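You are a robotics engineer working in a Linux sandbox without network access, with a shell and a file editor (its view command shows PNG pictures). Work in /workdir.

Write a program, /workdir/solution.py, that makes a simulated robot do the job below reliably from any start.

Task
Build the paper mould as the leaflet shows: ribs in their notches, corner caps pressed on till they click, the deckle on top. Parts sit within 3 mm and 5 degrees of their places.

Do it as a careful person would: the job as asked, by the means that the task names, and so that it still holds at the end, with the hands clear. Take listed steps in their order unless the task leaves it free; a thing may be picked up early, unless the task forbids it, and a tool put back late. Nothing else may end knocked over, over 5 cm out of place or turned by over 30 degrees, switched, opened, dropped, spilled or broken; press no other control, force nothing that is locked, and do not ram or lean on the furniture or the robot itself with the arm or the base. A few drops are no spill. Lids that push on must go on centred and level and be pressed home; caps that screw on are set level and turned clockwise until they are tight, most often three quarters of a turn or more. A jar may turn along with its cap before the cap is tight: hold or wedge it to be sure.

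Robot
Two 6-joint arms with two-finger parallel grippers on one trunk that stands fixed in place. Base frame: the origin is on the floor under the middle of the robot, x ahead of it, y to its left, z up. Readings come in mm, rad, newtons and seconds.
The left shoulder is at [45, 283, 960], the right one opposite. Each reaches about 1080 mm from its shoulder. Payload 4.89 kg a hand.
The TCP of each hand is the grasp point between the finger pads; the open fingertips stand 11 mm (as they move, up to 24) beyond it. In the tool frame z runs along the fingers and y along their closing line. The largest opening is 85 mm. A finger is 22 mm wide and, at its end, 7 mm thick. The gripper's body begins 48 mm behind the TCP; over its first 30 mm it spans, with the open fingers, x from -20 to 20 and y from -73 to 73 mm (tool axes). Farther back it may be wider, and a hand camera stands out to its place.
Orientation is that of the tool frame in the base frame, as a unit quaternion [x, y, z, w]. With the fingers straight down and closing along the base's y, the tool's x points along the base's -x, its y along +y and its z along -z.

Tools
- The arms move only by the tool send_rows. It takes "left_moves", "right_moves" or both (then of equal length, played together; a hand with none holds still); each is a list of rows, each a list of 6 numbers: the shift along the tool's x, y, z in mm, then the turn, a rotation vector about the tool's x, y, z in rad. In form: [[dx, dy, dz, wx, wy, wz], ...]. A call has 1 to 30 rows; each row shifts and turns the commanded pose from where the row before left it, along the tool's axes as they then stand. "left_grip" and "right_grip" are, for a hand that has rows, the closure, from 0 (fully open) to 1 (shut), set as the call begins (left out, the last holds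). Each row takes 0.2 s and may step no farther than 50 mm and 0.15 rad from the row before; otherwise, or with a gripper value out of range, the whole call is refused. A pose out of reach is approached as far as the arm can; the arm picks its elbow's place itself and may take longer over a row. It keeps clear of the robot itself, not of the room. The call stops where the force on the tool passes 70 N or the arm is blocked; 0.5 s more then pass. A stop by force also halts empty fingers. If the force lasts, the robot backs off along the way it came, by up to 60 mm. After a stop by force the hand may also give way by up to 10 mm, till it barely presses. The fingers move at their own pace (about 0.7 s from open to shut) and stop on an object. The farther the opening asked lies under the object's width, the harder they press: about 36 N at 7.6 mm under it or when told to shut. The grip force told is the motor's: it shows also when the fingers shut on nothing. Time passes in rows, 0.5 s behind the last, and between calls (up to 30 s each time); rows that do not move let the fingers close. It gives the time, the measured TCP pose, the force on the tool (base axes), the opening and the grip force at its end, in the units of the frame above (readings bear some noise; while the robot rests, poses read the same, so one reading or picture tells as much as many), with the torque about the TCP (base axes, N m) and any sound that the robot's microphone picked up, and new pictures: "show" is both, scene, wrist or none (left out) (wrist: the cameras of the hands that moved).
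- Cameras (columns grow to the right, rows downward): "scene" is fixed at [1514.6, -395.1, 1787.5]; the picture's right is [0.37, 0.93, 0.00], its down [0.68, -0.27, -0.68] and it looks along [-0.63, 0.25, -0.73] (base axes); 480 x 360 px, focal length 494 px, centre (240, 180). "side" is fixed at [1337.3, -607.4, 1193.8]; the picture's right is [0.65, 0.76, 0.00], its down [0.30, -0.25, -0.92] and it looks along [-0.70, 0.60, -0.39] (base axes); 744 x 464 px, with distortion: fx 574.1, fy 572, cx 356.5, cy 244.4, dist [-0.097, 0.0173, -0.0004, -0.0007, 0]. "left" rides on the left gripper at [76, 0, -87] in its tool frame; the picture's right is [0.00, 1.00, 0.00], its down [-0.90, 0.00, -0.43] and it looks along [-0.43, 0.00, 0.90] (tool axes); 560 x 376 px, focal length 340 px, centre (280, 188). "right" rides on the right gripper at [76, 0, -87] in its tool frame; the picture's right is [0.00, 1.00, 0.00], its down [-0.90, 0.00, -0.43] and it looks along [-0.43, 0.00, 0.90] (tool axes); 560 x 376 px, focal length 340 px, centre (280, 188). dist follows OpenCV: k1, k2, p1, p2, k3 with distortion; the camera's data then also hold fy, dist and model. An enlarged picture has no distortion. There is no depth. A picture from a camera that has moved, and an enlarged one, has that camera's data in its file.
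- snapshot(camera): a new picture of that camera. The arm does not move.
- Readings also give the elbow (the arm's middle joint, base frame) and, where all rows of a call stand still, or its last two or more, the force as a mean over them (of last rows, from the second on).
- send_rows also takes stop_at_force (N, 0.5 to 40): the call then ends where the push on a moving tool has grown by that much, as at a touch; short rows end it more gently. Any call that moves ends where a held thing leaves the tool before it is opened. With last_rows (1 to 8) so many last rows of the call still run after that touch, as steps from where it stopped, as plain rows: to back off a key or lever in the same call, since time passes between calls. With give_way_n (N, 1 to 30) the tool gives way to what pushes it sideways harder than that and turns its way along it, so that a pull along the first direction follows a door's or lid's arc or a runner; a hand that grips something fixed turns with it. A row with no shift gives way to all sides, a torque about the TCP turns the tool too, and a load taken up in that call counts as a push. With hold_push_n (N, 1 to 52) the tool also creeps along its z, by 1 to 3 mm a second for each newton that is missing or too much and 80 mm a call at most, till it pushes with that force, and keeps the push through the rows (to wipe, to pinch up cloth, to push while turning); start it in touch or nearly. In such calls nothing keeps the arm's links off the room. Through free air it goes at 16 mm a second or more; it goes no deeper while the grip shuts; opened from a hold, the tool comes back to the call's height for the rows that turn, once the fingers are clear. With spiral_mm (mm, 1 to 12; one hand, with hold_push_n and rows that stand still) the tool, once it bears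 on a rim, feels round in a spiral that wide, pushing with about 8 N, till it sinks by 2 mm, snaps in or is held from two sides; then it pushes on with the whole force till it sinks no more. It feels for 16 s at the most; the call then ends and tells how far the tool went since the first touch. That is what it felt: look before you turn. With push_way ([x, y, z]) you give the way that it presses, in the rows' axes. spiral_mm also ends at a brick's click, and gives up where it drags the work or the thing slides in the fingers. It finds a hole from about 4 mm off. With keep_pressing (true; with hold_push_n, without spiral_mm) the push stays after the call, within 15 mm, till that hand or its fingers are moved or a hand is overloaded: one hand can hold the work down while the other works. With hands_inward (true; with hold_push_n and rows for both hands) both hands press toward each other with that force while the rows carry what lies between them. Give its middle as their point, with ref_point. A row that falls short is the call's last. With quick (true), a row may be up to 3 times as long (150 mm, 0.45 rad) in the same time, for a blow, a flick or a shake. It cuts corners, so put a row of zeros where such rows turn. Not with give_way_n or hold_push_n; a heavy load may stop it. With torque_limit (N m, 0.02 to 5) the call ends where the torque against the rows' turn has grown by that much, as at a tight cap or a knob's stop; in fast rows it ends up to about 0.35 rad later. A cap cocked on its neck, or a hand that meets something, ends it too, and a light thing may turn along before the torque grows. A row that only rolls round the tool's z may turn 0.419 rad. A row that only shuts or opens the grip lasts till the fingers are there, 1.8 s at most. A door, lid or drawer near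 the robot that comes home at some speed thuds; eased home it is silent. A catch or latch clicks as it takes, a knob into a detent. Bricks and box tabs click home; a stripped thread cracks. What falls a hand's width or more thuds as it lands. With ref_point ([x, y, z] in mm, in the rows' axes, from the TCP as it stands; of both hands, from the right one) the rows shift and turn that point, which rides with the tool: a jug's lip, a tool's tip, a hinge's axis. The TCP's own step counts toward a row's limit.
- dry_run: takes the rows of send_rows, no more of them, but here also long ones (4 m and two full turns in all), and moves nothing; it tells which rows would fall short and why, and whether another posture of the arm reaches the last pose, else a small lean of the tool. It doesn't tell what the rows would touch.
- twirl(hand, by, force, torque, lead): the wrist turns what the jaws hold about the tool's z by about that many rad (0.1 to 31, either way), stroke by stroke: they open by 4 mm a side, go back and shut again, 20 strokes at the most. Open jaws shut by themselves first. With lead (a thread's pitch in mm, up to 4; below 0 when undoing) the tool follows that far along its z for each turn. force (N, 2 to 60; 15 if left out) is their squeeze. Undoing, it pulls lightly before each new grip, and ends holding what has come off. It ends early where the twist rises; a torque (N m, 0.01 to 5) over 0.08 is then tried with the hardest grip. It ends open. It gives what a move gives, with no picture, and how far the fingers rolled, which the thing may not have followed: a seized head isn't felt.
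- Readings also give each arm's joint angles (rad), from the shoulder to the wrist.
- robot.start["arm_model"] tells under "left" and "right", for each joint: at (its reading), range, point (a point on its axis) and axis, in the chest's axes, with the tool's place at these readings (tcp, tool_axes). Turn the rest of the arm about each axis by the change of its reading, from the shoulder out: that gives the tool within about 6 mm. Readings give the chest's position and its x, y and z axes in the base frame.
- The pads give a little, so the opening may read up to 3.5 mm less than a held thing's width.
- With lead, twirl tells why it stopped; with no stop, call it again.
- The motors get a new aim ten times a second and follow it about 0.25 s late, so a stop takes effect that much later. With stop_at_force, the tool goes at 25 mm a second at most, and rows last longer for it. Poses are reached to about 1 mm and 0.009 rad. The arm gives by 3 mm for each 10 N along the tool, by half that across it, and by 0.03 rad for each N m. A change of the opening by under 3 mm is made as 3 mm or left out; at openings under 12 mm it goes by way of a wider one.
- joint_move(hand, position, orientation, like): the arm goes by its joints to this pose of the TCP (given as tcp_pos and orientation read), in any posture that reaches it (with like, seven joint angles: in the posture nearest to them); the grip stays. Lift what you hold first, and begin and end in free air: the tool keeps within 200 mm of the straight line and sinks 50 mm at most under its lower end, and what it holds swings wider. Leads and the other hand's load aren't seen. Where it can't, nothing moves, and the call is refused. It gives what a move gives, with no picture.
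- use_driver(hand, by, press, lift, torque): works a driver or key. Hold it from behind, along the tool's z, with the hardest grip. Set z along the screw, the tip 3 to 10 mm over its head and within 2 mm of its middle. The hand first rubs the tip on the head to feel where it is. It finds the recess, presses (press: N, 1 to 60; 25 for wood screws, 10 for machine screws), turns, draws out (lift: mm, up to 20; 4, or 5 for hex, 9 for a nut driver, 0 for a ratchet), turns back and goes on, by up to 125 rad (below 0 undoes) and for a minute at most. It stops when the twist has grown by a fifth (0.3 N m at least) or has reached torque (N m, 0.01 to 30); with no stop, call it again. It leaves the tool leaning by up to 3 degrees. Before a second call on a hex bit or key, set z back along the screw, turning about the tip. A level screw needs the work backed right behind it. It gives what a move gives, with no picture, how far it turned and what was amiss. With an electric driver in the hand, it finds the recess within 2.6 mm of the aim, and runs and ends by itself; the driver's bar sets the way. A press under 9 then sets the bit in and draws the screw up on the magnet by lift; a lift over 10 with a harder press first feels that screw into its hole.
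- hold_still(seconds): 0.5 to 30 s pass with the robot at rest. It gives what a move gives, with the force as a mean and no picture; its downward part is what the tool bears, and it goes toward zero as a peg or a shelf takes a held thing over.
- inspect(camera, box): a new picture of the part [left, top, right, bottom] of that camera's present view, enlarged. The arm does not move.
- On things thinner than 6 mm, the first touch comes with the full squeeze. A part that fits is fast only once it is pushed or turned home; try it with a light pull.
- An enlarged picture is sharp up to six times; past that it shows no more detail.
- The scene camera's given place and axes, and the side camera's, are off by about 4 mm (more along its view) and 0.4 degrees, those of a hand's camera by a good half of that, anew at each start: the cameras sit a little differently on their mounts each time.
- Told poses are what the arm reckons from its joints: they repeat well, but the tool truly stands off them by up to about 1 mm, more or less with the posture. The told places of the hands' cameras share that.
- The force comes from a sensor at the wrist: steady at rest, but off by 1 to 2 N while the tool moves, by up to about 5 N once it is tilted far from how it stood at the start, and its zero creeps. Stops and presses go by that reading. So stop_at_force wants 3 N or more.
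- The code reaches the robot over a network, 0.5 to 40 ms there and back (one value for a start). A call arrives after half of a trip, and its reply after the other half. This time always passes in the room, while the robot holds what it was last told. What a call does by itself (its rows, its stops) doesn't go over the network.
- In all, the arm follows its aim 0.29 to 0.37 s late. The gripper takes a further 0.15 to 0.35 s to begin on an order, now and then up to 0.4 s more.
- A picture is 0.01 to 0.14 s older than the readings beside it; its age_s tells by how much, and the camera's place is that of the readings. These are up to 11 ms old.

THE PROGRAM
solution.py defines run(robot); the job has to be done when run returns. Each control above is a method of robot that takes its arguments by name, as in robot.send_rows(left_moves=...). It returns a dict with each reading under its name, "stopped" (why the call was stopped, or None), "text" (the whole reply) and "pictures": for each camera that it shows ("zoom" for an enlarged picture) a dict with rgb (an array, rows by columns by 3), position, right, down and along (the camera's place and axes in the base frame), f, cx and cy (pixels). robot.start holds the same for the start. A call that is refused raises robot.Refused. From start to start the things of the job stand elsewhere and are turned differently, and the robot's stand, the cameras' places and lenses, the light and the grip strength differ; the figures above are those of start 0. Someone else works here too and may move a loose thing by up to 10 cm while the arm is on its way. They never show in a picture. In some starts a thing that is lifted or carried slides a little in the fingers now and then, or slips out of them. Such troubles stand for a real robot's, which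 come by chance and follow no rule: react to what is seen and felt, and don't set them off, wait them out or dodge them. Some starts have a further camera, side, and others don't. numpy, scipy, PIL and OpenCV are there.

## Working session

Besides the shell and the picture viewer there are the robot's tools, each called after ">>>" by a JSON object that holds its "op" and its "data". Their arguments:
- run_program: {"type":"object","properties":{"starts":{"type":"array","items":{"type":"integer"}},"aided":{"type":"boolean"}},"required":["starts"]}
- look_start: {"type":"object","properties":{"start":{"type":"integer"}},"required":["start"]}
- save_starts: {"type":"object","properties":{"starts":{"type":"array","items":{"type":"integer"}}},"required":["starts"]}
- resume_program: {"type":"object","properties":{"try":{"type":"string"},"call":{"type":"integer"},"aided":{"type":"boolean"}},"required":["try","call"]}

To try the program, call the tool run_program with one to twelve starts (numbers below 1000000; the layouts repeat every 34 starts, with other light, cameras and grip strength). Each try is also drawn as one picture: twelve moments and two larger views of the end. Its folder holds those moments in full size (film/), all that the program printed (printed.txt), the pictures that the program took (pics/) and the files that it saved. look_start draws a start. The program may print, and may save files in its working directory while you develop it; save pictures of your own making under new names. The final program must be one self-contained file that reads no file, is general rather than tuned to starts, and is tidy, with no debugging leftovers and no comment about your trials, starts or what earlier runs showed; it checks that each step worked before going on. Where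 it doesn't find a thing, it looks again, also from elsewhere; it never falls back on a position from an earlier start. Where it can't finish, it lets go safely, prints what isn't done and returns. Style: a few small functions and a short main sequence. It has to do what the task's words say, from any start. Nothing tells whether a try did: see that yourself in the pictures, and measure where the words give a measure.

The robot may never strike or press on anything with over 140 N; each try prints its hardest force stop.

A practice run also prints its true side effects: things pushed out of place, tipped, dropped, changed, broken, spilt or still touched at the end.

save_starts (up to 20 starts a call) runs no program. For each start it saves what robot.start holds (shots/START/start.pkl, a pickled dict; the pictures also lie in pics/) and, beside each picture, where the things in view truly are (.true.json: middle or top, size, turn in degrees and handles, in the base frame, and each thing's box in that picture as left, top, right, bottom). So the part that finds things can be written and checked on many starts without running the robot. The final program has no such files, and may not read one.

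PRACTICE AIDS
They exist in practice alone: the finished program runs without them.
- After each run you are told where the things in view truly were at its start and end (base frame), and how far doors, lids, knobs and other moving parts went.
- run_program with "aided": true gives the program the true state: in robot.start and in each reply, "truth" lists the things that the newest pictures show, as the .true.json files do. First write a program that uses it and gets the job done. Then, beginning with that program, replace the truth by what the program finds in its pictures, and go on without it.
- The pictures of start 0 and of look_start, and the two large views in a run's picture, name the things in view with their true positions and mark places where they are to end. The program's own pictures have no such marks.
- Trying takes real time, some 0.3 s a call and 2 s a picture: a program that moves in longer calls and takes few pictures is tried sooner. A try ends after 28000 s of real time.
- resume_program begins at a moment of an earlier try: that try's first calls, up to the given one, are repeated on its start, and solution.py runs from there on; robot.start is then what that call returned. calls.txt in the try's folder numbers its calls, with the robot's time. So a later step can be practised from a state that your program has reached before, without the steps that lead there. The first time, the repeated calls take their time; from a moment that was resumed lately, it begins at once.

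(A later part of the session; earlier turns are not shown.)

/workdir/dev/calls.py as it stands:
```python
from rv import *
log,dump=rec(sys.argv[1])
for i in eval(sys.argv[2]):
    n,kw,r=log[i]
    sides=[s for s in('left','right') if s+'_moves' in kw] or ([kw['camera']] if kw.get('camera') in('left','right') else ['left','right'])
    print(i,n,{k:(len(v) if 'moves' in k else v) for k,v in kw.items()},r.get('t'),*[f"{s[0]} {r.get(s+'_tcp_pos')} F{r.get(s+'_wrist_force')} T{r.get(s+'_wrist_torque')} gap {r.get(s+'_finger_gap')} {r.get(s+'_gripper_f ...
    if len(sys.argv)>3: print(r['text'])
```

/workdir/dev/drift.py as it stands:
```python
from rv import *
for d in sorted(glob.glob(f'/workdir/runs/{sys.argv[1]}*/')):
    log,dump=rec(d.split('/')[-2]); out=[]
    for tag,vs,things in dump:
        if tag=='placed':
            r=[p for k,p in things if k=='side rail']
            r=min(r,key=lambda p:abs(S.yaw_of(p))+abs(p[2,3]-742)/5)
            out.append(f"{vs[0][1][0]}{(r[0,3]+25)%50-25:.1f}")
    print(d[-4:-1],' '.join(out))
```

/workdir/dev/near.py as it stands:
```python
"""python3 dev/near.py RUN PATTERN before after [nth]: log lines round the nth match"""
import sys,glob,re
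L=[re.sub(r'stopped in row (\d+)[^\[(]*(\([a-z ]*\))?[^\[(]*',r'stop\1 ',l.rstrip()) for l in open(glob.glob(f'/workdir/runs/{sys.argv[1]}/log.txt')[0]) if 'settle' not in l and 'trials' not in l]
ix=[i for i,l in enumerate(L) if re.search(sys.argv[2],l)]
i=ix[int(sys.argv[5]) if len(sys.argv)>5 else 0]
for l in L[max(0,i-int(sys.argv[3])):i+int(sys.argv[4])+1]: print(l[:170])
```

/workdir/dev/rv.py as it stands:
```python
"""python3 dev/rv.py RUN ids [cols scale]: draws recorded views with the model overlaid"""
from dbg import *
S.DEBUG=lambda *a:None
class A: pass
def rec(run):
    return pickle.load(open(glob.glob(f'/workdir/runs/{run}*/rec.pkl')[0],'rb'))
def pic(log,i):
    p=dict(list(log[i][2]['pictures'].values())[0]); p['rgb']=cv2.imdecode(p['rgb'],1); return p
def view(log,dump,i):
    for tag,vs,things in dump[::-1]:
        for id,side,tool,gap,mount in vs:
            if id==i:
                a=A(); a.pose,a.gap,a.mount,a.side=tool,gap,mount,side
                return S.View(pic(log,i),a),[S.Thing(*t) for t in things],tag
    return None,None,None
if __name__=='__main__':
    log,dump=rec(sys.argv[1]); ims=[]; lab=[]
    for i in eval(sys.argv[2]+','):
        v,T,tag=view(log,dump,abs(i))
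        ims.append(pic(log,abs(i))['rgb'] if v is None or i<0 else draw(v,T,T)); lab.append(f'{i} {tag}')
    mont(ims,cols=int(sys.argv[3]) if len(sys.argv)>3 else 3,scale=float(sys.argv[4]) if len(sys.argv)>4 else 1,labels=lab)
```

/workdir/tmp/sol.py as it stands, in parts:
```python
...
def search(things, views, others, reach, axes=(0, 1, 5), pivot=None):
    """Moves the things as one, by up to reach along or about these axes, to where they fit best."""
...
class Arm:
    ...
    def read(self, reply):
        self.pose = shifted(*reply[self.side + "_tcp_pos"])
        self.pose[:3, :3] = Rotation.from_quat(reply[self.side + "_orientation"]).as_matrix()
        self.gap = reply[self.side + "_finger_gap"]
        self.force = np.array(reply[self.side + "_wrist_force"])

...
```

```bash
cd /workdir; python3 dev/rv.py 027_start143 '358,359,360,361,362,363,372,-373,-374' 3 0.9; python3 dev/calls.py 027_start143 'range(363,372)' | cut -c1-330
```

```text
363 inspect {'camera': 'right', 'box': [8, 243, 194, 369]} None r None FNone TNone gap None None 
364 send_rows {'left_moves': 10, 'right_moves': 10, 'hold_push_n': 14.0, 'hands_inward': True} 531.0 l [766.7, 71.6, 790.1] F[14.7, -1.4, -0.2] T[-0.03, -0.19, 0.29] gap 62.4 1.0 r [535.7, 72.4, 788.9] F[-14.1, 1.8, 3.2] T[0.11, 0.1, 0.14] gap 61.9 0.8 
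365 send_rows {'left_moves': 5, 'right_moves': 5, 'hold_push_n': 14.0, 'hands_inward': True} 532.6 l [766.8, 71.8, 786.3] F[14.8, -0.8, 0.0] T[-0.04, -0.18, 0.2] gap 62.4 0.8 r [535.6, 72.6, 784.7] F[-14.3, 1.7, 3.3] T[0.1, 0.08, 0.14] gap 61.9 0.2 
366 send_rows {'left_moves': 5, 'right_moves': 5} 534.3 l [771.3, 70.9, 784.4] F[0.5, 0.6, 0.2] T[-0.1, 0.06, 0.01] gap 62.4 0.1 r [531.2, 72.1, 784.2] F[0.2, 0.2, 0.5] T[-0.03, 0.04, -0.02] gap 61.9 0.0 
367 send_rows {'left_moves': 4, 'right_moves': 4} 535.8 l [771.6, 70.8, 849.1] F[0.5, 0.1, -0.6] T[0.0, 0.07, 0.0] gap 62.4 0.0 r [531.2, 71.8, 848.7] F[-0.4, 0.3, -0.2] T[-0.04, -0.05, -0.03] gap 61.9 0.1 
368 send_rows {'left_moves': 1, 'left_grip': 0.0} 537.1 l [771.5, 70.7, 849.3] F[0.3, 0.5, -0.1] T[-0.06, 0.04, -0.01] gap 85.2 0.1 
369 send_rows {'right_moves': 1, 'right_grip': 0.0} 538.4 r [531.1, 71.7, 848.5] F[-0.2, 0.3, 0.0] T[-0.04, -0.03, -0.03] gap 84.8 0.0 
370 send_rows {'right_moves': 15} 542.1 r [330.2, -500.1, 1109.4] F[-0.5, 0.3, -0.1] T[-0.06, -0.04, -0.04] gap 84.8 0.2 
371 send_rows {'left_moves': 4} 543.9 l [617.9, 71.4, 910.0] F[1.3, 0.8, -0.5] T[-0.1, 0.14, -0.07] gap 85.2 0.0 
```

View /workdir/tmp/a.png

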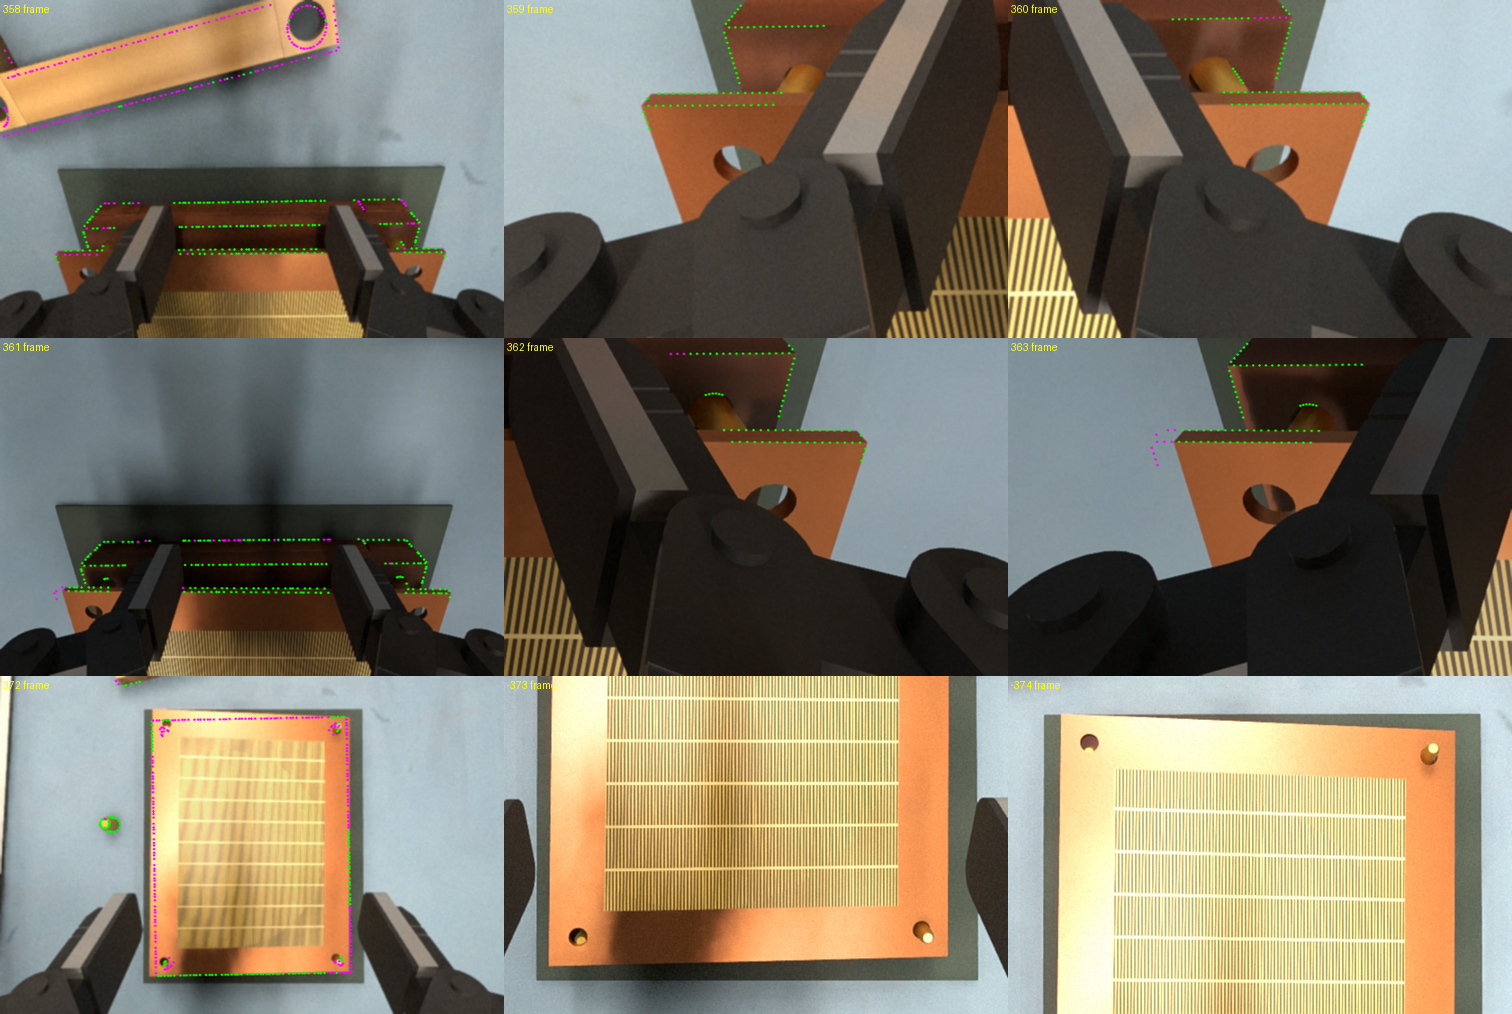

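```bash
cd /workdir; cat > tmp/shear.py <<'EOF'
import glob,re,numpy as np
for f in sorted(glob.glob('runs/02[1-9]*/log.txt')):
    L=open(f).read().split('\n'); rails=[]; out=[]; th=''
    step=''
    for l in L:
        m=re.match(r'#(\d+)\s+single <side rail \[(.*)\] (\S+)> ([\d.]+)',l)
        if m: rails.append((np.array(m[2].split(),float),float(m[3]),m[1]))
        m=re.match(r'#(\d+) STEP (.*)',l)
        if m and len(rails)>=2 and rails[-1][2]==rails[-2][2] and m[2] in('end rail 1','end rail 2','rib 1','rib 2','rib 3','rib 4','screen'):
            a,b=sorted(rails[-2:],key=lambda r:abs(r[1])); yaw=np.radians((a[1]+(b[1]%360-180))/2)
            d=b[0]-a[0]; out.append(f"{d[0]*np.cos(yaw)+d[1]*np.sin(yaw):5.1f}")
            gap=-d[0]*np.sin(yaw)+d[1]*np.cos(yaw)-138
        m=re.match(r'#(\d+) threaded (\S+) (\S+)',l)
        if m: th+=f" borne {m[3]}"
        if ' true up ' in l: out.append('T')
    if out: print(f[5:-8],' '.join(out),f'| gap {gap:.1f}',th)
EOF
python3 tmp/shear.py
```

```text
021_start100   0.2   0.2   0.1  -0.5  -0.2  -0.1  -0.1  -0.0 | gap -0.4  borne 0.80
021_start101   0.7   0.4   0.6   0.3  -0.2  -0.6  -0.6  -0.7 | gap -0.3  borne 0.80
021_start102   0.7   0.2   0.2   0.0  -0.0   0.2   0.6 | gap -0.2  borne 0.50
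021_start104   0.4   0.4   0.4  -0.6  -0.4  -0.9  -0.4 | gap -0.5  borne 1.10
021_start107   1.2   0.7   0.6   0.6   0.6   0.7   0.6   0.6 | gap -0.3  borne 0.70
021_start108   1.3   1.3   1.1   1.0   0.9   0.9   0.9 | gap 0.4  borne 1.20
021_start109   0.5   0.6   0.9   0.4   0.3   0.4   0.5 | gap -0.1  borne 0.60
021_start110  -0.9  -0.9  -0.9  -0.8  -0.8  -0.7  -0.9 | gap 0.1  borne 0.10
021_start111   0.5   0.4   0.5   0.4   0.7   0.7   0.6 | gap 0.2  borne 0.70
021_start112   0.2   0.2   0.4   0.2  -0.0  -0.2  -0.5 | gap -0.2  borne -1.00
022_start103   0.8   0.4   0.4   0.1   0.2   0.2  -0.1 | gap 0.4  borne 0.60
022_start110  -0.5  -0.7  -0.6  -0.5  -0.4  -0.3  -0.1 | gap -0.3  borne 1.30
022_start114  -0.8  -0.6  -0.6  -0.6  -0.2  -0.5  -0.3 | gap 0.5  borne 0.70
022_start115   0.1   0.0   0.2   0.2   0.1   0.1  -0.3 | gap 0.3  borne -0.20
022_start116   0.7   0.6   0.3  -0.3  -0.5  -0.6  -0.6  -1.0 | gap -0.1  borne 0.90
022_start117   0.6   0.5   1.0   0.9   0.5   0.5   0.5   0.5   0.3 | gap -0.5  borne -0.60
022_start118  -0.5  -0.6  -0.5  -0.8  -0.7  -0.8  -0.6  -0.4 | gap -0.2  borne 5.70
022_start119   0.1   0.5   0.5   0.3   0.6   0.4   0.2 | gap 0.1  borne 5.20
022_start120  -0.6  -0.3  -0.3  -0.6  -1.0  -1.4  -1.6 | gap -0.4  borne 0.50
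022_start121   0.8   0.8   0.7   0.7   0.6   0.5   0.4 | gap 0.0  borne 0.40
022_start122   0.1  -0.1   0.1   0.1   0.3   0.1  -0.1 | gap 0.2  borne 0.00
022_start123  -0.1  -0.1  -0.1  -0.4  -0.4 | gap -0.6 
023_start124   0.9   0.4   0.3  -0.1  -0.1  -0.3  -0.0 | gap 0.0  borne 0.20
023_start125   0.5   0.6   0.5   0.7   0.8   0.5   0.3 | gap 0.1  borne 0.80
023_start126   1.2   1.5   1.3   1.4   1.4   1.2   1.1 | gap -0.3  borne 0.00
023_start128  -0.0   0.0  -0.1  -0.4  -0.3  -0.2  -0.2  -0.3 | gap -0.1  borne 0.70
023_start129  -0.1  -0.1  -0.2  -0.1  -0.2  -0.3  -0.2  -0.0  -0.4  -0.0  -0.1  -0.0 | gap -0.3 
023_start130   0.2  -0.2  -0.4  -0.3  -0.5  -0.8  -0.4 | gap -0.0  borne 0.40
023_start131   0.1   0.1   0.3   0.0  -0.1  -0.2  -0.2 | gap 0.0 
023_start132   0.7   0.7   0.5   0.4   0.5   0.3   0.3 | gap 0.0  borne 0.50
023_start133   0.5   0.6   0.5   0.5   0.6   0.6   0.3   0.5   0.4   0.6 | gap -0.3 
024_start123   0.5   0.7   0.7   0.6   0.6   0.5   0.6 | gap -0.2  borne -0.30
024_start127   1.4   1.1   1.1   0.9   0.9   0.9   0.6   0.4 | gap 0.2  borne 0.30
024_start129   0.8   0.7   0.7   0.4   0.2  -0.3  -0.5  -0.4 | gap 0.3  borne 0.00
024_start131  -0.0  -0.2   0.2   0.1   0.2   0.2   0.2 | gap 0.2  borne 3.80
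024_start133  -0.3  -0.3  -0.2  -0.3  -0.6  -0.1  -0.1  -0.1 | gap 0.1  borne -0.60
026_start13   0.0   0.1   0.0   0.1  -0.3  -0.1  -0.4  -0.0 | gap -0.2  borne -1.00
026_start2   0.3   0.4   0.5   0.4   0.4   0.4   0.5   0.3   0.3   0.4 | gap -0.5  borne 0.30
026_start22   0.2   0.1   0.2   0.1  -0.2  -0.3  -0.2 | gap -0.1  borne 14.00 borne 0.90
026_start35   0.6   0.5   0.7   0.7   0.4   0.6   0.1 | gap -0.2  borne 0.60
026_start38  -1.0  -0.9  -0.8 T   0.2  -0.0   0.2 | gap 0.9 
026_start7   0.6   0.2  -0.1   0.1   0.2   0.0   0.0   0.0  -0.3 | gap -0.3  borne 0.10
027_start134   0.2   0.3   0.5   0.4  -0.1   0.2  -0.1  -0.2  -0.1 | gap 0.4  borne 1.40
027_start135   1.0   1.3   0.6   0.5   0.4   0.6   0.3 | gap 0.3  borne 0.00
027_start136   0.0  -0.0  -0.2  -0.1  -0.1  -0.1  -0.2 | gap 0.3  borne 0.80
027_start137  -0.0  -0.2  -0.0  -0.2  -0.1  -0.2  -0.2 | gap 0.0  borne 0.70
027_start138   0.6   0.7   0.8   0.5   0.4   0.6   0.6  -0.2 | gap 0.2  borne 0.30
027_start139   0.2   0.2 T  -0.8  -1.3  -2.1  -2.9 T | gap 0.1 
027_start140   0.2   0.1   0.3  -0.2  -0.3  -0.1  -0.4 | gap 0.1  borne 0.00
027_start141   0.5   0.4   0.3   0.3   0.1   0.1  -0.2 | gap 0.1  borne 1.20
027_start142   1.0   0.9 T  -0.9  -1.0  -1.0  -1.4  -1.0  -1.6 | gap -0.3  borne 0.10
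027_start143  -0.4  -0.9  -0.4  -1.0  -1.5  -1.5  -1.3  -1.6 | gap 0.1  borne 3.80
027_start144  -0.2  -0.2  -0.3   0.0  -0.0  -0.1  -0.0 | gap 0.1  borne 0.30
027_start145   0.5   0.1   0.2   0.2  -0.4  -0.4  -0.7  -0.5 | gap -0.5  borne -0.30
```

```bash
cd /workdir; sed -i 's/for k,p in things/for k,p,*_ in things/' dev/drift.py; python3 dev/drift.py 027; grep -h 'calibration' runs/027*/log.txt | cut -c1-60; python3 - <<'EOF'
import glob,re,numpy as np
for f in sorted(glob.glob('runs/02[1-9]*/log.txt')):
    L=open(f).read().split('\n')
    for i,l in enumerate(L):
        if ' threaded ' in l:
            F=lambda s:[round(float(x.split()[2]),1) for x in re.findall(r'\[([^\]]*)\]',s)]
            before=[m for m in L[:i-1] if ' carry ' in m][-1]
            scr=[m for m in L[:i] if re.match(r'#\d+ screen <',m)][-2:]
            P=[np.array(re.search(r'\[([^\]]*)\]',m)[1].split(),float) for m in scr]
            print(f[5:-8],F(before),F(L[i-1]),F(L[i+1]) if 'carry' in L[i+1] else '',(P[0]-P[1]).round(1),[m.split()[-4] for m in scr], [m for m in L[:i] if ' holes ' in m][-1].split('holes')[1])
EOF
```

```text
134 r-0.2 r-1.5 r-1.0 r-0.7 r-0.6 r-0.2 r-0.8 r-0.7 l-0.5 l-0.5 l-0.1 l-0.0 l0.5 l-0.7 l-0.5
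135 r0.5 r0.5 r0.6 r1.1 r1.1 r0.9 l1.2 r1.4 l1.3 l1.2 l1.5 l2.2 l2.1 l2.2
136 r0.3 r0.6 r0.9 r0.7 r0.8 r0.7 r0.8 r0.9 l0.2 l0.5 l0.4 l1.3 l1.2 l0.5
137 r-0.4 r-0.4 r0.0 r-0.2 r-0.1 r-0.4 r-0.3 r-0.1 l-0.5 l-0.4 l-0.2 l0.5 l0.6 l0.4
138 r-1.1 r-0.9 r-1.0 r-0.6 r-0.3 r-0.4 r-0.6 r0.4 l1.9 l0.8 l1.3 l2.1 l2.0 l1.3
139 r-0.2 r-0.5
140 r-7.1 r2.5 r1.9 r2.0 r2.0 r2.5 r2.1 r2.4 r2.8 r1.9 r2.2 r3.1 r3.4 l3.4
141 r0.1 r0.2 r0.2 l0.2 l0.1 l0.2 r0.4 r0.9 l-0.8 l-0.8 l-0.4 r0.2 l0.2 l-1.8
142 r5.8 r-0.4 r-0.1 r0.3 r0.6 r0.5 r0.5 l1.3 l0.5 l0.7 l0.6 l1.2 l1.0 l1.3
143 l-1.3 l-1.5 r-0.4 r-0.0 r0.7 r0.6 r0.6 r0.9
144 r1.3 r2.1 r1.9 r2.2 r1.9 r1.8 r2.3 r1.9 r1.9 r1.9 r1.6 r2.6 r3.0 r2.6
145 l0.7 l0.7 r1.1 r1.2 r1.7 r1.8 r1.7 r2.2 l1.5 l1.2 l1.4 l2.4 l2.4 l1.5
#45 calibration 0.66 P[649.4  20.  739.2][ 0. -0.  0.] ([-0.
#45 calibration 0.89 P[650.5  20.7 739.2][ 0. -0.  0.] ([-0.
#45 calibration 0.97 P[650.7  19.8 739.1][-0. -0. -0.] ([-3.
#45 calibration 0.91 P[599.9  20.1 739.2][ 0. -0.  0.] ([0.9
#45 calibration 0.88 P[649.7  20.1 739.2][ 0. -0.  0.] ([-1.
#45 calibration 0.99 P[699.1 -30.5 738.9][-0.   0.   0.1] ([
#45 calibration 0.81 P[700.  -30.3 740. ][-0. -0.  0.] ([-0.
#45 calibration 0.95 P[750.1  70.2 738.9][ 0.  -0.   0.1] ([
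#45 calibration 0.84 P[599.9  19.9 739.2][ 0. -0.  0.] ([-0.
#45 calibration 0.81 P[648.7  70.5 740.3][0.  0.  0.1] ([0.4
#45 calibration 0.93 P[600.4 -29.6 739.4][-0. -0.  0.] ([0.0
#45 calibration 0.97 P[600.   19.7 739.4][ 0. -0.  0.] ([-3.
021_start100 [-0.5, -0.5] [-0.4, 0.2] [-0.2, -0.5] [ 0.6 -2.4  0.2] ['0.99', '1.00']  [ 0.07  1.86  0.07  1.33  0.04 -2.06  0.04 -0.69]
021_start101 [-0.7, 0.3] [-0.3, 0.7] [-0.6, 0.5] [-0.3  0.3  0. ] ['0.96', '0.98']  [-0.5  -0.34  0.26 -0.34 -0.31  0.35 -0.34  0.35]
021_start102 [-0.7, -0.4] [-0.6, 0.0] [-0.1, -0.5] [-1.5 -1.5  0. ] ['0.90', '0.92']  [ 1.42 -0.28  0.87 -0.28 -0.22  0.13 -1.4   0.14]
021_start104 [-0.1, -0.9] [0.2, -0.1] [-0.2, -0.6] [0.2 0.9 0.2] ['0.97', '0.99']  [-0.33 -0.63 -0.03 -0.63  0.2  -0.5  -0.3  -0.5 ]
021_start107 [0.1, -1.0] [0.0, -0.2] [-0.4, -0.3] [-0.5  0.7  0.2] ['0.99', '0.99']  [-0.04 -0.19 -0.04 -1.03 -0.09 -0.32 -0.09 -0.38]
021_start108 [-0.6, -0.2] [0.4, 0.0] [0.6, 0.5] [-1.9 -0.6 -0.2] ['0.99', '0.96']  [-0.11  0.12 -0.04  0.12 -0.21 -0.45 -0.86 -0.45]
021_start109 [-0.2, -0.4] [0.0, 0.0] [0.4, -0.9] [ 1.3  0.7 -0.1] ['0.94', '0.98']  [ 0.43  0.01  0.06  0.01  0.45 -0.23 -0.11 -0.22]
021_start110 [-0.3, -0.3] [0.3, -0.8] [-0.5, -0.3] [0.3 0.1 0.4] ['0.96', '0.99']  [-0.65 -0.01 -0.02 -0.01  0.03  0.1   0.05  0.1 ]
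021_start111 [-1.3, -0.5] [-1.1, 0.0] [-1.4, 0.3] [ 0.  -0.9  0.2] ['0.96', '0.93']  [ 0.33 -0.47  0.88 -0.48 -0.43  0.24  0.44  0.23]
021_start112 [0.2, -0.2] [-0.8, -0.2] [-0.2, 0.0] [-0.9 -0.2 -0.3] ['0.96', '0.99']  [ 0.34 -0.01  0.46 -0.01  0.33 -0.25  0.51 -0.25]
022_start103 [-0.4, -1.2] [0.2, -1.2] [-0.3, -1.4] [ 1.2 -0.6  0.1] ['0.95', '0.99']  [ 0.64 -0.14  0.25 -0.14  0.47  0.15  0.33  0.15]
022_start110 [-0.5, -0.7] [0.6, -0.5] [0.4, -1.0] [0.9 0.6 0. ] ['0.98', '0.98']  [-0.24 -0.39 -0.12 -0.39 -0.45  0.2  -0.12  0.2 ]
022_start114 [0.0, -0.6] [0.1, 0.0] [0.5, -0.1] [2.  1.1 0. ] ['0.91', '0.95']  [-1.16 -0.03 -1.   -0.03  0.2   0.4  -0.49  0.4 ]
022_start115 [0.8, -0.2] [0.8, -0.4] [0.7, -1.0] [2.6 0.2 0.1] ['0.98', '0.99']  [ 0.17  0.82 -0.61  0.82  0.3   0.3  -0.03  0.3 ]
022_start116 [-0.6, -0.1] [-0.5, 0.7] [-0.1, -0.2] [-0.1 -0.5  0. ] ['0.99', '0.92']  [-0.54 -0.21 -1.35 -0.2   0.16 -0.08  0.48 -0.09]
022_start117 [0.2, -0.4] [-0.2, -0.6] [-0.3, -0.3] [-1.  -0.2 -0.1] ['0.96', '0.96']  [ 0.52 -0.21  0.17 -0.21  0.14  0.03  0.49  0.03]
022_start118 [0.7, 0.0] [1.1, 5.3] [-0.2, 6.8] [ 2.3 -0.8  0. ] ['1.00', '0.98']  [-1.27  0.5  -1.35  0.5   1.26  0.01  1.52  0.01]
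022_start119 [-0.5, -0.9] [4.3, -0.5] [-0.3, -0.4] [-0.2  0.3 -0.1] ['0.94', '0.94']  [ 0.13  0.08  0.04  0.08 -0.37  0.02 -0.85  0.02]
022_start120 [-0.4, -1.1] [-0.7, -0.3] [-0.9, -0.3] [-0.7  0.2 -0.1] ['0.99', '0.99']  [ 0.13  0.3  -0.24  0.3   0.03  0.13 -0.3   0.13]
022_start121 [-0.5, -0.1] [-0.1, -0.1] [0.1, -0.5] [0.2 2.6 0. ] ['0.96', '0.62']  [ 0.39 -1.14  0.4  -0.72  0.47  1.3   0.47  0.2 ]
022_start122 [-0.7, 0.0] [-0.7, 0.0] [-0.3, -0.2] [-0.6  0.2 -0.2] ['0.99', '0.97']  [-0.12 -0.99 -0.13  1.2  -0.45  1.05 -0.48 -0.67]
023_start124 [-0.6, 0.1] [-0.8, 0.5] [-0.2, 0.1] [-0.7  2.5 -0.1] ['0.90', '0.95']  [-0.39 -0.56 -0.38 -2.24 -0.85  0.26 -0.82  2.62]
023_start125 [-0.2, 0.0] [0.2, 0.4] [0.1, 1.3] [ 0.8  0.5 -0.2] ['0.99', '0.99']  [-0.49  0.12 -0.49 -0.47  0.24 -0.8   0.24 -0.18]
023_start126 [0.7, -0.4] [0.5, -0.2] [0.0, -0.1] [ 0.4 -0.1 -0.1] ['0.99', '0.94']  [ 0.05  0.15 -1.26  0.15  0.38  0.17  0.2   0.17]
023_start128 [-1.1, -1.1] [-1.0, -0.5] [-0.8, -1.1] [0.6 2.1 0.4] ['0.95', '0.99']  [ 0.39  0.49  0.41 -2.01  0.62 -0.91  0.64  0.96]
023_start130 [-0.4, 0.2] [0.2, 0.0] [0.1, -0.2] [-0.4  0.2  0.1] ['0.99', '0.96']  [0.65 0.03 1.05 0.03 0.53 0.24 0.32 0.24]
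023_start132 [-0.4, 0.8] [-0.1, 1.0] [-0.2, 1.3] [-1.   0.3 -0.1] ['0.99', '0.97']  [ 0.11 -0.01  0.27 -0.01  0.3  -0.01 -0.21 -0.01]
024_start123 [-0.4, -0.9] [-0.8, -0.8] [-0.7, -0.8] [-0.5  0.2  0.1] ['0.99', '1.00']  [ 0.07 -0.3   0.07  0.03 -0.06 -0.74 -0.06 -0.5 ]
024_start127 [-1.0, -1.0] [-0.2, -1.5] [-0.6, -1.1] [-0.4 -0.2  0.1] ['0.99', '0.98']  [-0.21 -0.21  0.31 -0.21  0.13 -0.66 -0.45 -0.66]
024_start129 [-0.6, -0.6] [-0.7, -0.5] [-1.0, -0.8] [-1.3 -0.3  0. ] ['0.94', '0.98']  [-0.52  0.3   0.03  0.3   0.11 -0.23 -0.1  -0.23]
024_start131 [-0.1, -0.6] [0.3, 2.8] [0.1, -0.3] [-0.1  0.8  0.1] ['0.98', '0.99']  [-0.04 -1.12 -0.04  0.71 -0.24 -0.65 -0.23  0.58]
024_start133 [-0.1, -0.5] [-0.4, -0.8] [0.1, -0.3] [1.4 0.7 0. ] ['0.94', '0.94']  [ 0.03  0.49 -0.88  0.49 -0.    0.11  1.08  0.11]
026_start13 [0.1, -0.7] [-0.5, -1.1] [0.3, -0.5] [-0.1 -0.1 -0.1] ['0.99', '0.99']  [-0.19  0.26  0.71  0.26  0.09 -0.28  0.23 -0.28]
026_start2 [-0.2, -0.2] [0.1, -0.2] [0.3, 0.3] [1.6 0.2 0.4] ['0.93', '0.97']  [-0.09 -0.22 -0.12 -0.22 -0.91  0.6  -0.36  0.6 ]
026_start22 [-0.6, 0.3] [6.2, 7.5] [-1.1, -0.5] [0.  3.2 0. ] ['0.96', '0.89']  [-0.38 -1.57 -0.38 -0.95 -0.68  1.29 -0.68  1.1 ]
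026_start22 [-1.0, -0.5] [-0.7, 0.1] [-0.6, 0.2] [-0.1  0.3  0. ] ['0.99', '1.00']  [-0.83 -0.28 -0.82  0.24 -0.65 -0.33 -0.65 -0.04]
026_start35 [0.1, -2.1] [0.0, -1.4] [0.0, -1.7] [ 0.7 -0.6  0.2] ['0.99', '0.96']  [ 0.39 -0.33  0.04 -0.33  0.08 -0.2   0.14 -0.2 ]
026_start7 [0.5, 0.0] [0.5, 0.1] [0.7, 0.6] [0.2 0.8 0. ] ['0.95', '0.94']  [ 0.46 -0.23  0.07 -0.23  0.16 -0.03  0.66 -0.03]
027_start134 [-0.5, 0.2] [0.9, 0.2] [0.2, 1.9] [-1.2 -0.2  0.2] ['0.93', '0.96']  [ 0.72  0.25  0.2   0.25 -1.28  0.26 -0.92  0.26]
027_start135 [-0.1, -0.6] [-0.3, -0.4] [0.1, -0.5] [-1.4  0.4  0.4] ['0.93', '0.96']  [-0.05 -0.2   0.75 -0.21 -0.01  0.28  0.08  0.28]
027_start136 [-0.7, -0.5] [-0.2, -0.2] [-0.3, -0.5] [-0.7  0.4  0.1] ['0.92', '0.99']  [-0.47 -0.32  0.   -0.32 -0.03 -0.11 -0.13 -0.11]
027_start137 [-0.1, -1.1] [0.2, -0.7] [-0.2, -1.1] [-0.1  0.6 -0.2] ['0.97', '1.00']  [ 0.18  0.13  0.36  0.13  0.64 -0.01  0.33 -0.02]
027_start138 [-0.4, -0.2] [0.1, -0.4] [-0.2, -0.3] [ 1.7 -0.1  0.3] ['0.94', '0.97']  [-0.22 -0.64  0.16 -0.63  0.53  0.54 -0.93  0.53]
027_start140 [-0.7, -0.2] [-0.7, -0.2] [-0.8, 0.2] [-2.6  0.5 -0.2] ['0.99', '0.96']  [ 0.73  0.38  0.13  0.38  0.35  0.11 -0.24  0.1 ]
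027_start141 [-0.2, -0.2] [0.4, 0.4] [0.4, 0.5] [ 0.9  1.1 -0.1] ['0.99', '0.99']  [-0.15 -0.22 -0.14  0.76  0.58  0.03  0.57  1.69]
027_start142 [-1.2, -0.4] [-0.7, -0.8] [-0.7, -0.8] [-1.4 -0.6 -0.1] ['0.98', '0.94']  [ 0.66 -0.24 -0.85 -0.24  0.25 -0.16 -0.65 -0.16]
027_start143 [-0.4, -0.4] [-0.2, 3.2] [0.0, 3.3] [2.8 0.1 0. ] ['0.94', '0.92']  [-1.41 -0.2  -0.96 -0.2   0.35  0.14  1.12  0.14]
027_start144 [-0.2, 0.6] [0.1, 0.6] [0.1, 1.1] [ 1.5 -1.6  0. ] ['0.98', '0.98']  [-0.38  0.65 -0.21  0.65  0.36  0.48  0.09  0.48]
027_start145 [-0.2, -0.5] [-0.1, -0.9] [-0.1, -0.9] [-1.3 -0.2  0.1] ['0.96', '0.98']  [0.67 0.19 0.55 0.19 0.51 0.29 0.4  0.29]
```

```bash
cd /workdir; for s in 140 144 145; do echo == $s; awk '/STEP labelled/{f=1} /STEP end rail 1/{f=0} f' runs/027_start$s/log.txt | grep -vE 'refit|fallen' | cut -c1-170 | tail -32; done
```

```text
== 140
#125 align 0 [-0.17 -0.03 -0.00|0 0 1.5] 0.42
#126 lowered 1.17 [-0.1  0.4  1.1] [0.44 -0.07 1.17|3 -4 -1.4]
#133   single <side rail [701.1 -99.8 743.9] -0.0> 0.93
#133 placed <side rail [701.1 -99.8 743.9] -0.0> True 1.25 (v131 v132 v133)
#133 STEP plain side rail
#133 fit in <side rail [ 692.9 -255.5  740.3] 0.7> right P[-0.  0. 31.][180.   0. 180.]
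#139 gripped <side rail [ 692.3 -253.9  740.8] 0.8> 22.00 [1.03 -0.80 0.25|2 -2 1.7]
#142 held <side rail [700.7  37.1 797.6] 179.9> (0.97 0.95) [-0.52 0.70 0.19|-0 -2 -0.7] (v142)
#142 frame 0.88 [2.17 -0.36 -1.23|1 0 1.4] (v142)
#143 settle 0 [-0.86 -1.13 -0.00|0 0 1.4] 2.53
#145 held <side rail [702.4  36.8 749.5] 179.9> (0.98 0.98) [0.04 -0.07 0.08|-3 -2 -0.2] (v144 v145)
#145 frame 0.76 [-0.00 -0.46 0.41|1 -0 1.4] (v144 v145)
#145 align 0 [-0.84 -0.64 -0.00|0 0 3.1] 2.11
#146 settle 1 [-0.50 -0.23 -0.00|0 0 -1.0] 1.24
#147 settle 2 [0.20 0.11 -0.00|0 0 3.0] 0.80
#149 held <side rail [703.4  37.5 749.7] 180.0> (0.98 0.98) [0.00 -0.04 0.01|-2 -0 -0.1] (v148 v149)
#149 frame 0.85 [0.42 1.00 -0.13|0 -0 4.5] (v148 v149)
#149 align 2 [0.08 -0.91 -0.00|0 0 6.8] 3.16
#150 settle 3 [0.16 0.25 -0.00|0 0 1.5] 0.80
#152 held <side rail [703.4  38.6 749.5] -179.7> (1.00 1.00) [-0.01 -0.04 0.01|-2 0 -0.0] (v151 v152)
#152 frame 0.86 [0.00 -0.55 0.18|-0 0 -0.7] (v151 v152)
#152 align 3 [0.06 0.77 -0.00|0 0 0.2] 1.58
#153 settle 4 [-0.07 -0.78 -0.00|0 0 -1.1] 1.77
#154 settle 5 [-0.02 0.14 -0.00|0 0 -1.1] 0.50
#156 held <side rail [703.3  37.9 750.2] -179.5> (1.00 1.00) [-0.01 -0.04 0.01|-2 0 -0.1] (v155 v156)
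#156 frame 0.77 [-0.60 -0.02 -0.00|-0 0 -0.5] (v155 v156)
#156 align 5 [0.50 0.11 -0.00|0 0 -3.1] 1.24
#157 lowered 0.06 [-0.4 -0.1  1.7] [-0.49 -0.09 0.06|3 0 3.5]
#164 frame 0.86 [-1.24 -0.26 1.01|1 -3 0.4] (v162 v163 v164)
#164   single <side rail [ 702.5 -100.5  743.9] 0.2> 0.92
#164   single <side rail [701.9  37.7 744.1] -179.5> 0.91
#164 placed <side rail [701.9  37.7 744.1] -179.5> True 0.80 (v162 v163 v164)
== 144
#86 placed <side rail [601.3 -97.6 742.5] 0.0> True 1.36 (v84 v85 v86)
#86 STEP plain side rail
#86 fit in <side rail [ 657.2 -233.7  739.9] 17.6> right P[-0.  0. 31.][180.   0. 180.]
#92 gripped <side rail [ 657.  -233.7  740.4] 17.6> 22.10 [-0.67 0.33 0.59|1 -4 0.2]
#95 held <side rail [602.6  41.4 798.3] 179.7> (0.96 0.96) [-0.29 -0.06 -0.06|-0 0 -0.0] (v95)
#95 frame 0.92 [0.95 -0.30 -0.46|0 1 -1.6] (v95)
#96 settle 0 [0.84 1.28 -0.00|0 0 0.5] 2.66
#98 held <side rail [603.3  41.4 751.1] 179.8> (0.98 0.98) [-0.00 -0.02 -0.00|-0 -1 0.0] (v97 v98)
#98 frame 0.84 [-0.48 0.58 0.57|1 -0 7.1] (v97 v98)
#98 align 0 [1.88 0.76 -0.00|0 0 8.6] 4.70
#99 settle 1 [0.12 0.12 -0.00|0 0 3.7] 0.96
#101 held <side rail [601.5  40.9 751.7] -179.9> (0.98 0.98) [0.01 -0.02 -0.00|-1 -0 -0.0] (v100 v101)
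#101 frame 0.80 [-0.45 -0.23 -0.12|0 -0 3.7] (v100 v101)
#101 align 1 [0.87 0.42 -0.00|0 0 7.3] 2.25
#102 settle 2 [0.48 0.08 -0.00|0 0 1.5] 1.19
#103 settle 3 [-0.12 0.29 -0.00|0 0 -0.5] 0.68
#105 held <side rail [600.6  40.8 751.2] -179.4> (0.97 0.97) [0.00 -0.00 0.01|-0 -0 0.0] (v104 v105)
#105 frame 0.88 [0.23 0.16 0.02|0 0 -4.4] (v104 v105)
#105 align 3 [-0.56 0.17 -0.00|0 0 -5.9] 1.49
#106 settle 4 [-0.45 0.09 -0.00|0 0 -5.0] 1.15
#108 held <side rail [600.8  40.7 751.1] -179.4> (0.98 0.98) [-0.00 -0.01 -0.00|-1 0 0.0] (v107 v108)
#108 frame 0.87 [0.11 -0.09 -0.07|0 0 -2.0] (v107 v108)
#108 align 4 [-0.61 0.18 -0.00|0 0 -7.3] 1.78
#109 settle 5 [0.40 -0.12 -0.00|0 0 -3.0] 1.00
#111 held <side rail [601.9  40.4 751.3] -179.7> (0.98 0.98) [0.00 -0.01 -0.00|-0 -0 -0.0] (v110 v111)
#111 frame 0.88 [0.45 -0.12 0.08|-0 0 -0.9] (v110 v111)
#111 align 5 [-0.02 0.00 -0.00|0 0 -2.7] 0.52
#112 lowered -0.01 [0.1 0.4 1.9] [0.09 0.06 -0.01|-7 3 3.9]
#119 frame 0.93 [-0.16 -0.11 0.59|0 -0 -1.2] (v117 v118 v119)
#119   single <side rail [602.1 -97.7 743. ] 0.0> 0.93
#119   single <side rail [601.7  40.2 743.1] -179.8> 0.93
#119 placed <side rail [601.7  40.2 743.1] -179.8> True 0.60 (v117 v118 v119)
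== 145
#109 lowered -0.56 [0.3 0.4 1.4] [1.14 -1.10 -0.56|1 0 -2.2]
#113 aside <rib [599.3  40.8 741.5] -79.0> P[ 588.  -156.3  739.4][ 0.  0. 11.] left P[-0.   0.  26.5][180.   0. 180.]
#119 gripped <rib [599.4  40.8 741.9] -79.0> 8.00 [0.13 -0.27 0.25|-0 0 -3.0]
#122 held <rib [ 587.2 -156.5  753.5] 10.9> (0.97 0.97) [-0.10 -0.33 -0.22|0 -5 -0.6] (v122)
#123 lowered 0.00 [1.  0.3 0.7] [-0.56 -0.33 0.00|4 -5 -2.3]
#127 fit in <side rail [681.1  54.4 742.7] -108.4> left P[-0.  0. 31.][180.   0. 180.]
#133 gripped <side rail [680.9  55.3 743.1] -108.5> 22.10 [0.03 0.36 -0.07|1 6 3.4]
#136 held <side rail [599.8 -49.7 796. ] -0.1> (0.90 0.90) [-0.18 -0.39 0.06|-0 1 1.6] (v136)
#137 settle 0 [-0.28 0.09 -0.00|0 0 -1.2] 0.71
#139 held <side rail [600.2 -49.4 749.5] 0.1> (0.94 0.94) [-0.05 -0.01 -0.01|-1 -1 -0.1] (v138 v139)
#139 align 0 [-0.22 0.08 -0.00|0 0 -2.0] 0.55
#140 lowered 1.85 [ 1.3  0.5 -0.2] [0.17 -0.09 1.85|3 -2 1.1]
#147   single <side rail [600.7 -49.  743. ] 0.1> 0.92
#147 placed <side rail [600.7 -49.  743. ] 0.1> True 0.78 (v145 v146 v147)
#147 STEP plain side rail
#147 fit in <side rail [ 660.3 -198.7  740.1] 2.8> left P[ 0. -0. 31.][180.   0.  -0.]
#153 gripped <side rail [ 660.5 -198.2  740.7] 3.0> 22.10 [0.32 -0.43 0.36|4 2 3.7]
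#156 held <side rail [600.3  89.1 799.5] -179.8> (0.96 0.96) [0.16 0.35 0.35|-0 0 1.4] (v156)
#156 frame 0.86 [-0.10 -0.40 -0.82|0 -0 2.2] (v156)
#157 settle 0 [0.03 0.92 -0.00|0 0 -4.3] 2.68
#159 held <side rail [600.3  89.6 751.5] -179.5> (0.97 0.97) [0.02 -0.08 0.05|-3 -1 0.5] (v158 v159)
#159 frame 0.93 [0.56 -0.06 0.38|1 0 -4.8] (v158 v159)
#159 align 0 [-0.88 1.08 -0.00|0 0 -11.0] 4.32
#160 settle 1 [0.02 -0.00 -0.00|0 0 2.4] 0.48
#162 held <side rail [601.2  88.5 752.1] 179.7> (0.98 0.98) [0.00 -0.04 0.02|-2 0 -0.1] (v161 v162)
#162 frame 0.89 [-0.05 0.12 0.06|-0 0 -1.4] (v161 v162)
#162 align 1 [-0.02 -0.09 -0.00|0 0 1.5] 0.46
#163 lowered 0.67 [0.1 1.2 1.7] [0.13 0.08 0.67|-11 2 -1.0]
#170 frame 0.76 [0.32 0.10 -0.14|0 3 -1.1] (v168 v169 v170)
#170   single <side rail [600.7 -49.2 742.4] 0.0> 0.90
#170   single <side rail [601.6  88.6 742.4] 179.7> 0.91
#170 placed <side rail [601.6  88.6 742.4] 179.7> True 1.29 (v168 v169 v170)
```

```bash
cd /workdir; python3 dev/near.py 027_start145 'does not go' 42 14 | grep -vE ' frame ' | cut -c1-170; echo; python3 dev/near.py 027_start140 'fingers met' 3 8 | cut -c1-200;  echo; python3 dev/near.py 027_start138 'not in the fingers' 3 8 | cut -c1-200;  echo; python3 dev/near.py 027_start143 'not in the fingers' 3 8 | cut -c1-200
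```

```text
#170   single <side rail [600.7 -49.2 742.4] 0.0> 0.90
#170   single <side rail [601.6  88.6 742.4] 179.7> 0.91
#170 placed <side rail [601.6  88.6 742.4] 179.7> True 1.29 (v168 v169 v170)
#170 STEP end rail 1
#170 fit in <end rail [442.4 -81.1 739.9] -92.1> left P[17.  0. 31.][180.   0. 180.]
#172 refit <end rail [442.5 -80.8 740.3] -92.0> 0.94 v172
#176 gripped <end rail [442.5 -80.8 740.3] -92.0> 22.10 [0.26 0.12 -0.25|-1 -4 1.5]
#179 held <end rail [507.   19.  798.4] -90.6> (0.95 0.96) [0.91 -0.31 0.57|-0 10 0.0] (v179)
#182 held <end rail [507.2  20.4 770.8] -90.6> (0.98 0.98) [-0.18 0.01 -0.07|0 -4 0.3] (v181 v182)
#182 align 0 [-0.22 -0.18 -0.00|0 0 3.7] 0.76
#183 lowered 4.33 [0.7 0.2 0.4] [1.05 0.27 4.33|1 3 -4.8]
#187 held <end rail [506.6  19.8 772.9] -89.8> (0.95 0.88) [2.01 -0.15 2.17|0 68 1.0] (v186 v187)
#187 align 0 [-0.85 0.56 -0.00|0 0 -8.1] 1.92
#190 held <end rail [507.5  20.9 770.4] -90.4> (0.91 0.91) [-0.23 0.00 0.02|-0 1 0.1] (v189 v190)
#190 align 1 [0.11 -0.10 -0.00|0 0 2.1] 0.42
#191 lowered 23.65 [0.8 0.  0.1] [-0.10 -0.12 23.65|-4 -8 -3.4]
#195 held <end rail [507.4  21.  770.7] -90.1> (0.92 0.92) [-0.02 0.01 0.11|-0 -2 0.4] (v194 v195)
#195 align 0 [0.29 -0.23 -0.00|0 0 -3.5] 0.82
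#196 lowered 23.80 [0.  0.1 0.6] [-0.35 -0.03 23.80|-3 -6 3.1]
#200 held <end rail [507.4  20.1 770.5] -90.2> (0.90 0.90) [0.19 0.01 -0.07|-0 -2 -0.2] (v199 v200)
#200 align 0 [-0.55 -0.19 -0.00|0 0 -2.1] 1.10
#204 held <end rail [507.3  20.2 771. ] -90.4> (0.90 0.92) [-0.01 -0.01 0.06|-0 -1 -0.1] (v203 v204)
#204 align 2 [-0.44 -0.07 -0.00|0 0 0.8] 0.87
#205 lowered 23.75 [ 0.2  0.5 -0.2] [0.43 -0.16 23.75|4 -4 -1.4]
#209 held <end rail [507.6  20.8 770.4] -90.5> (0.91 0.89) [0.09 0.02 -0.09|-0 -2 0.0] (v208 v209)
#209 align 0 [-0.06 -0.33 -0.00|0 0 3.4] 0.96
#210 lowered 23.79 [0.2 0.3 0.9] [0.51 0.27 23.79|-1 -3 -3.1]
#214 held <end rail [507.   21.2 770.9] -90.4> (0.91 0.92) [0.01 0.00 0.05|-0 -5 -0.4] (v213 v214)
#214 align 0 [0.58 0.23 -0.00|0 0 2.1] 1.16
#217 held <end rail [506.7  20.4 771. ] -90.3> (0.92 0.92) [-0.01 0.00 -0.04|-0 1 0.0] (v216 v217)
#217 align 1 [-0.28 0.38 -0.00|0 0 -0.3] 0.67
#218 lowered 23.71 [ 0.6 -0.1  0.3] [0.60 0.27 23.71|3 2 0.5]
#219 TROUBLE the end rail does not go into its place
#220 put back P[507.3   8.4 802.2][179.9   3.2  89.6] 22.10 v220
#229   single <side rail [601.7  88.9 742.8] 179.7> 0.89
#229   single <side rail [601.1 -48.5 742.9] -0.1> 0.89
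#238 fallen ((0.86 441.95 -81.35) (0.73 441.95 -81.35) (0.62 441.95 -77.35) (0.36 435.95 -155.35)) 0:0.95 1:0.74 1:0.72 0:0.95 2:0.65 1:0.74
#242 fallen ((0.95 442.40 -80.52) (0.84 442.40 -80.52) (0.66 442.40 -78.52) (0.60 208.40 -180.52)) 0:0.93 0:0.93 1:0.70 1:0.68 2:0.62 1:0.70
#242 lost 0.93 0 P[442.5 -80.5 740.3][ -0.2  -0.1 -91.7] (v232 v234 v236 v238 v240 v242)
#242 STEP end rail 1
#242 fit in <end rail [442.5 -80.5 740.3] -91.7> right P[17. -0. 31.][180.   0.  -0.]
#244 refit <end rail [442.6 -80.8 740.4] -91.7> 0.92 v244
#248 gripped <end rail [442.6 -80.8 740.4] -91.7> 22.10 [-0.40 -0.06 0.10|3 6 -1.2]
#251 held <end rail [506.7  21.3 796.9] -90.3> (0.96 0.96) [0.12 -0.22 -0.06|0 -1 0.5] (v251)
#254 held <end rail [507.2  21.  769.9] -90.3> (0.95 0.95) [-0.07 0.01 0.23|0 3 -0.3] (v253 v254)

#70 label (0.04 0.04) v70
#70 aside <end rail [703.7 -77.7 741.4] -4.0> P[ 480.  -222.3  740. ][ 0.  0. -4.] right P[-0.  0. 31.][180.   0. 180.]
#72 refit <end rail [702.1 -76.  742.7] -4.1> 0.94 v72
#75 TROUBLE the fingers met something on the way to the end rail
#76 put back P[702.3 -74.5 787. ][-179.9    0.   175.9] 32.00 v76
#87 fallen ((0.83 744.05 -43.98) (0.83 746.05 -43.98) (0.78 744.05 -43.98) (0.56 686.05 170.02)) 0:0.82 0:0.82 1:0.74 1:0.74 0:0.82 1:0.74
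#91 fallen ((0.87 746.30 -43.57) (0.83 744.30 -43.57) (0.82 744.30 -43.57) (0.50 878.30 188.43)) 0:0.76 0:0.76 0:0.75 1:0.62 1:0.63 1:0.63
#91 lost 0.76 0 P[744.2 -44.1 741.4][-0.7  0.  -2.1] (v81 v83 v85 v87 v89 v91)
#91 STEP labelled side rail
#95 label (0.17 0.08) v95
#99 label (0.04 0.04) v99
#99 aside <end rail [744.2 -44.1 741.4] -2.1> P[ 496.  -222.3  740. ][ 0.   0.  -2.1] right P[-0.  0. 31.][180.   0. 180.]

#195 fit in <rib [ 888.1 -114.   740.8] -86.9> right P[ 0.  -0.  26.5][180.   0.  -0.]
#197 refit <rib [ 888.9 -114.3  740.6] -87.0> 0.96 v197
#201 gripped <rib [ 888.9 -114.3  740.6] -87.0> 0.00 [-0.01 -0.01 0.10|1 4 -1.2]
#201 TROUBLE the rib is not in the fingers
#202 put back P[ 888.9 -114.3  767. ][-179.9   -0.2  -86.9] 0.00 v202
#209   single <side rail [650.   89.8 743.1] 179.9> 0.85
#209   single <side rail [649.5 -48.1 743. ] 0.0> 0.91
#209 frame 0.88 [-0.14 0.01 0.02|-0 1 0.1] (v207 v208 v209)
#217 fallen ((0.68 804.93 -72.31) (0.62 806.93 -72.31) (0.45 1096.93 71.69) (0.45 806.93 -76.31)) 0:0.99 0:0.99 1:0.71 1:0.71 0:0.99 1:0.71
#221 fallen ((0.77 805.73 -72.75) (0.50 805.73 -72.75) (0.35 689.73 -48.75) (0.35 689.73 -50.75)) 0:0.97 1:0.46 0:0.97 1:0.46
#221 lost 0.97 0 P[805.8 -72.9 739. ][ -0.6   0.  -87.1] (v211 v213 v215 v217 v219 v221)
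#221 STEP rib 2

#132 refit <end rail [491.  -67.3 741.4] -71.4> 0.98 v132
#136 gripped <end rail [491.  -67.3 741.4] -71.4> 22.10 [0.01 0.47 0.02|-4 -2 1.3]
#137 STOPPED stop2 
#137 TROUBLE the end rail is not in the fingers
#138 put back P[491.7 -67.2 787.1][179.8   0.1 108.6] 0.00 v138
#145   single <side rail [647.9 140.  744.8] 179.9> 0.86
#145   single <side rail [648.8   2.  744.8] 0.1> 0.85
#145 frame 0.87 [0.01 0.00 -0.22|-1 -1 -0.1] (v143 v144 v145)
#154 fallen ((0.84 491.92 -67.17) (0.73 491.92 -67.17) (0.59 491.92 -69.17) (0.37 477.92 -3.17)) 0:0.89 1:0.70 1:0.69 0:0.89 2:0.61 1:0.70
#158 fallen ((0.97 491.97 -67.23) (0.86 491.97 -67.23) (0.63 491.97 -69.23) (0.49 269.97 -135.23)) 0:0.72 0:0.72 1:0.54 1:0.53 2:0.45 1:0.54
#162 fallen ((0.98 492.10 -67.62) (0.79 492.10 -65.62) (0.63 492.10 -69.62) (0.51 270.10 -135.62)) 0:0.95 1:0.71 1:0.71 2:0.66 0:0.96 1:0.71
#162 lost 0.95 0 P[492.6 -67.5 739.9][  0.2  -0.  -71.4] (v148 v150 v152 v154 v156 v158 v160 v162)
```

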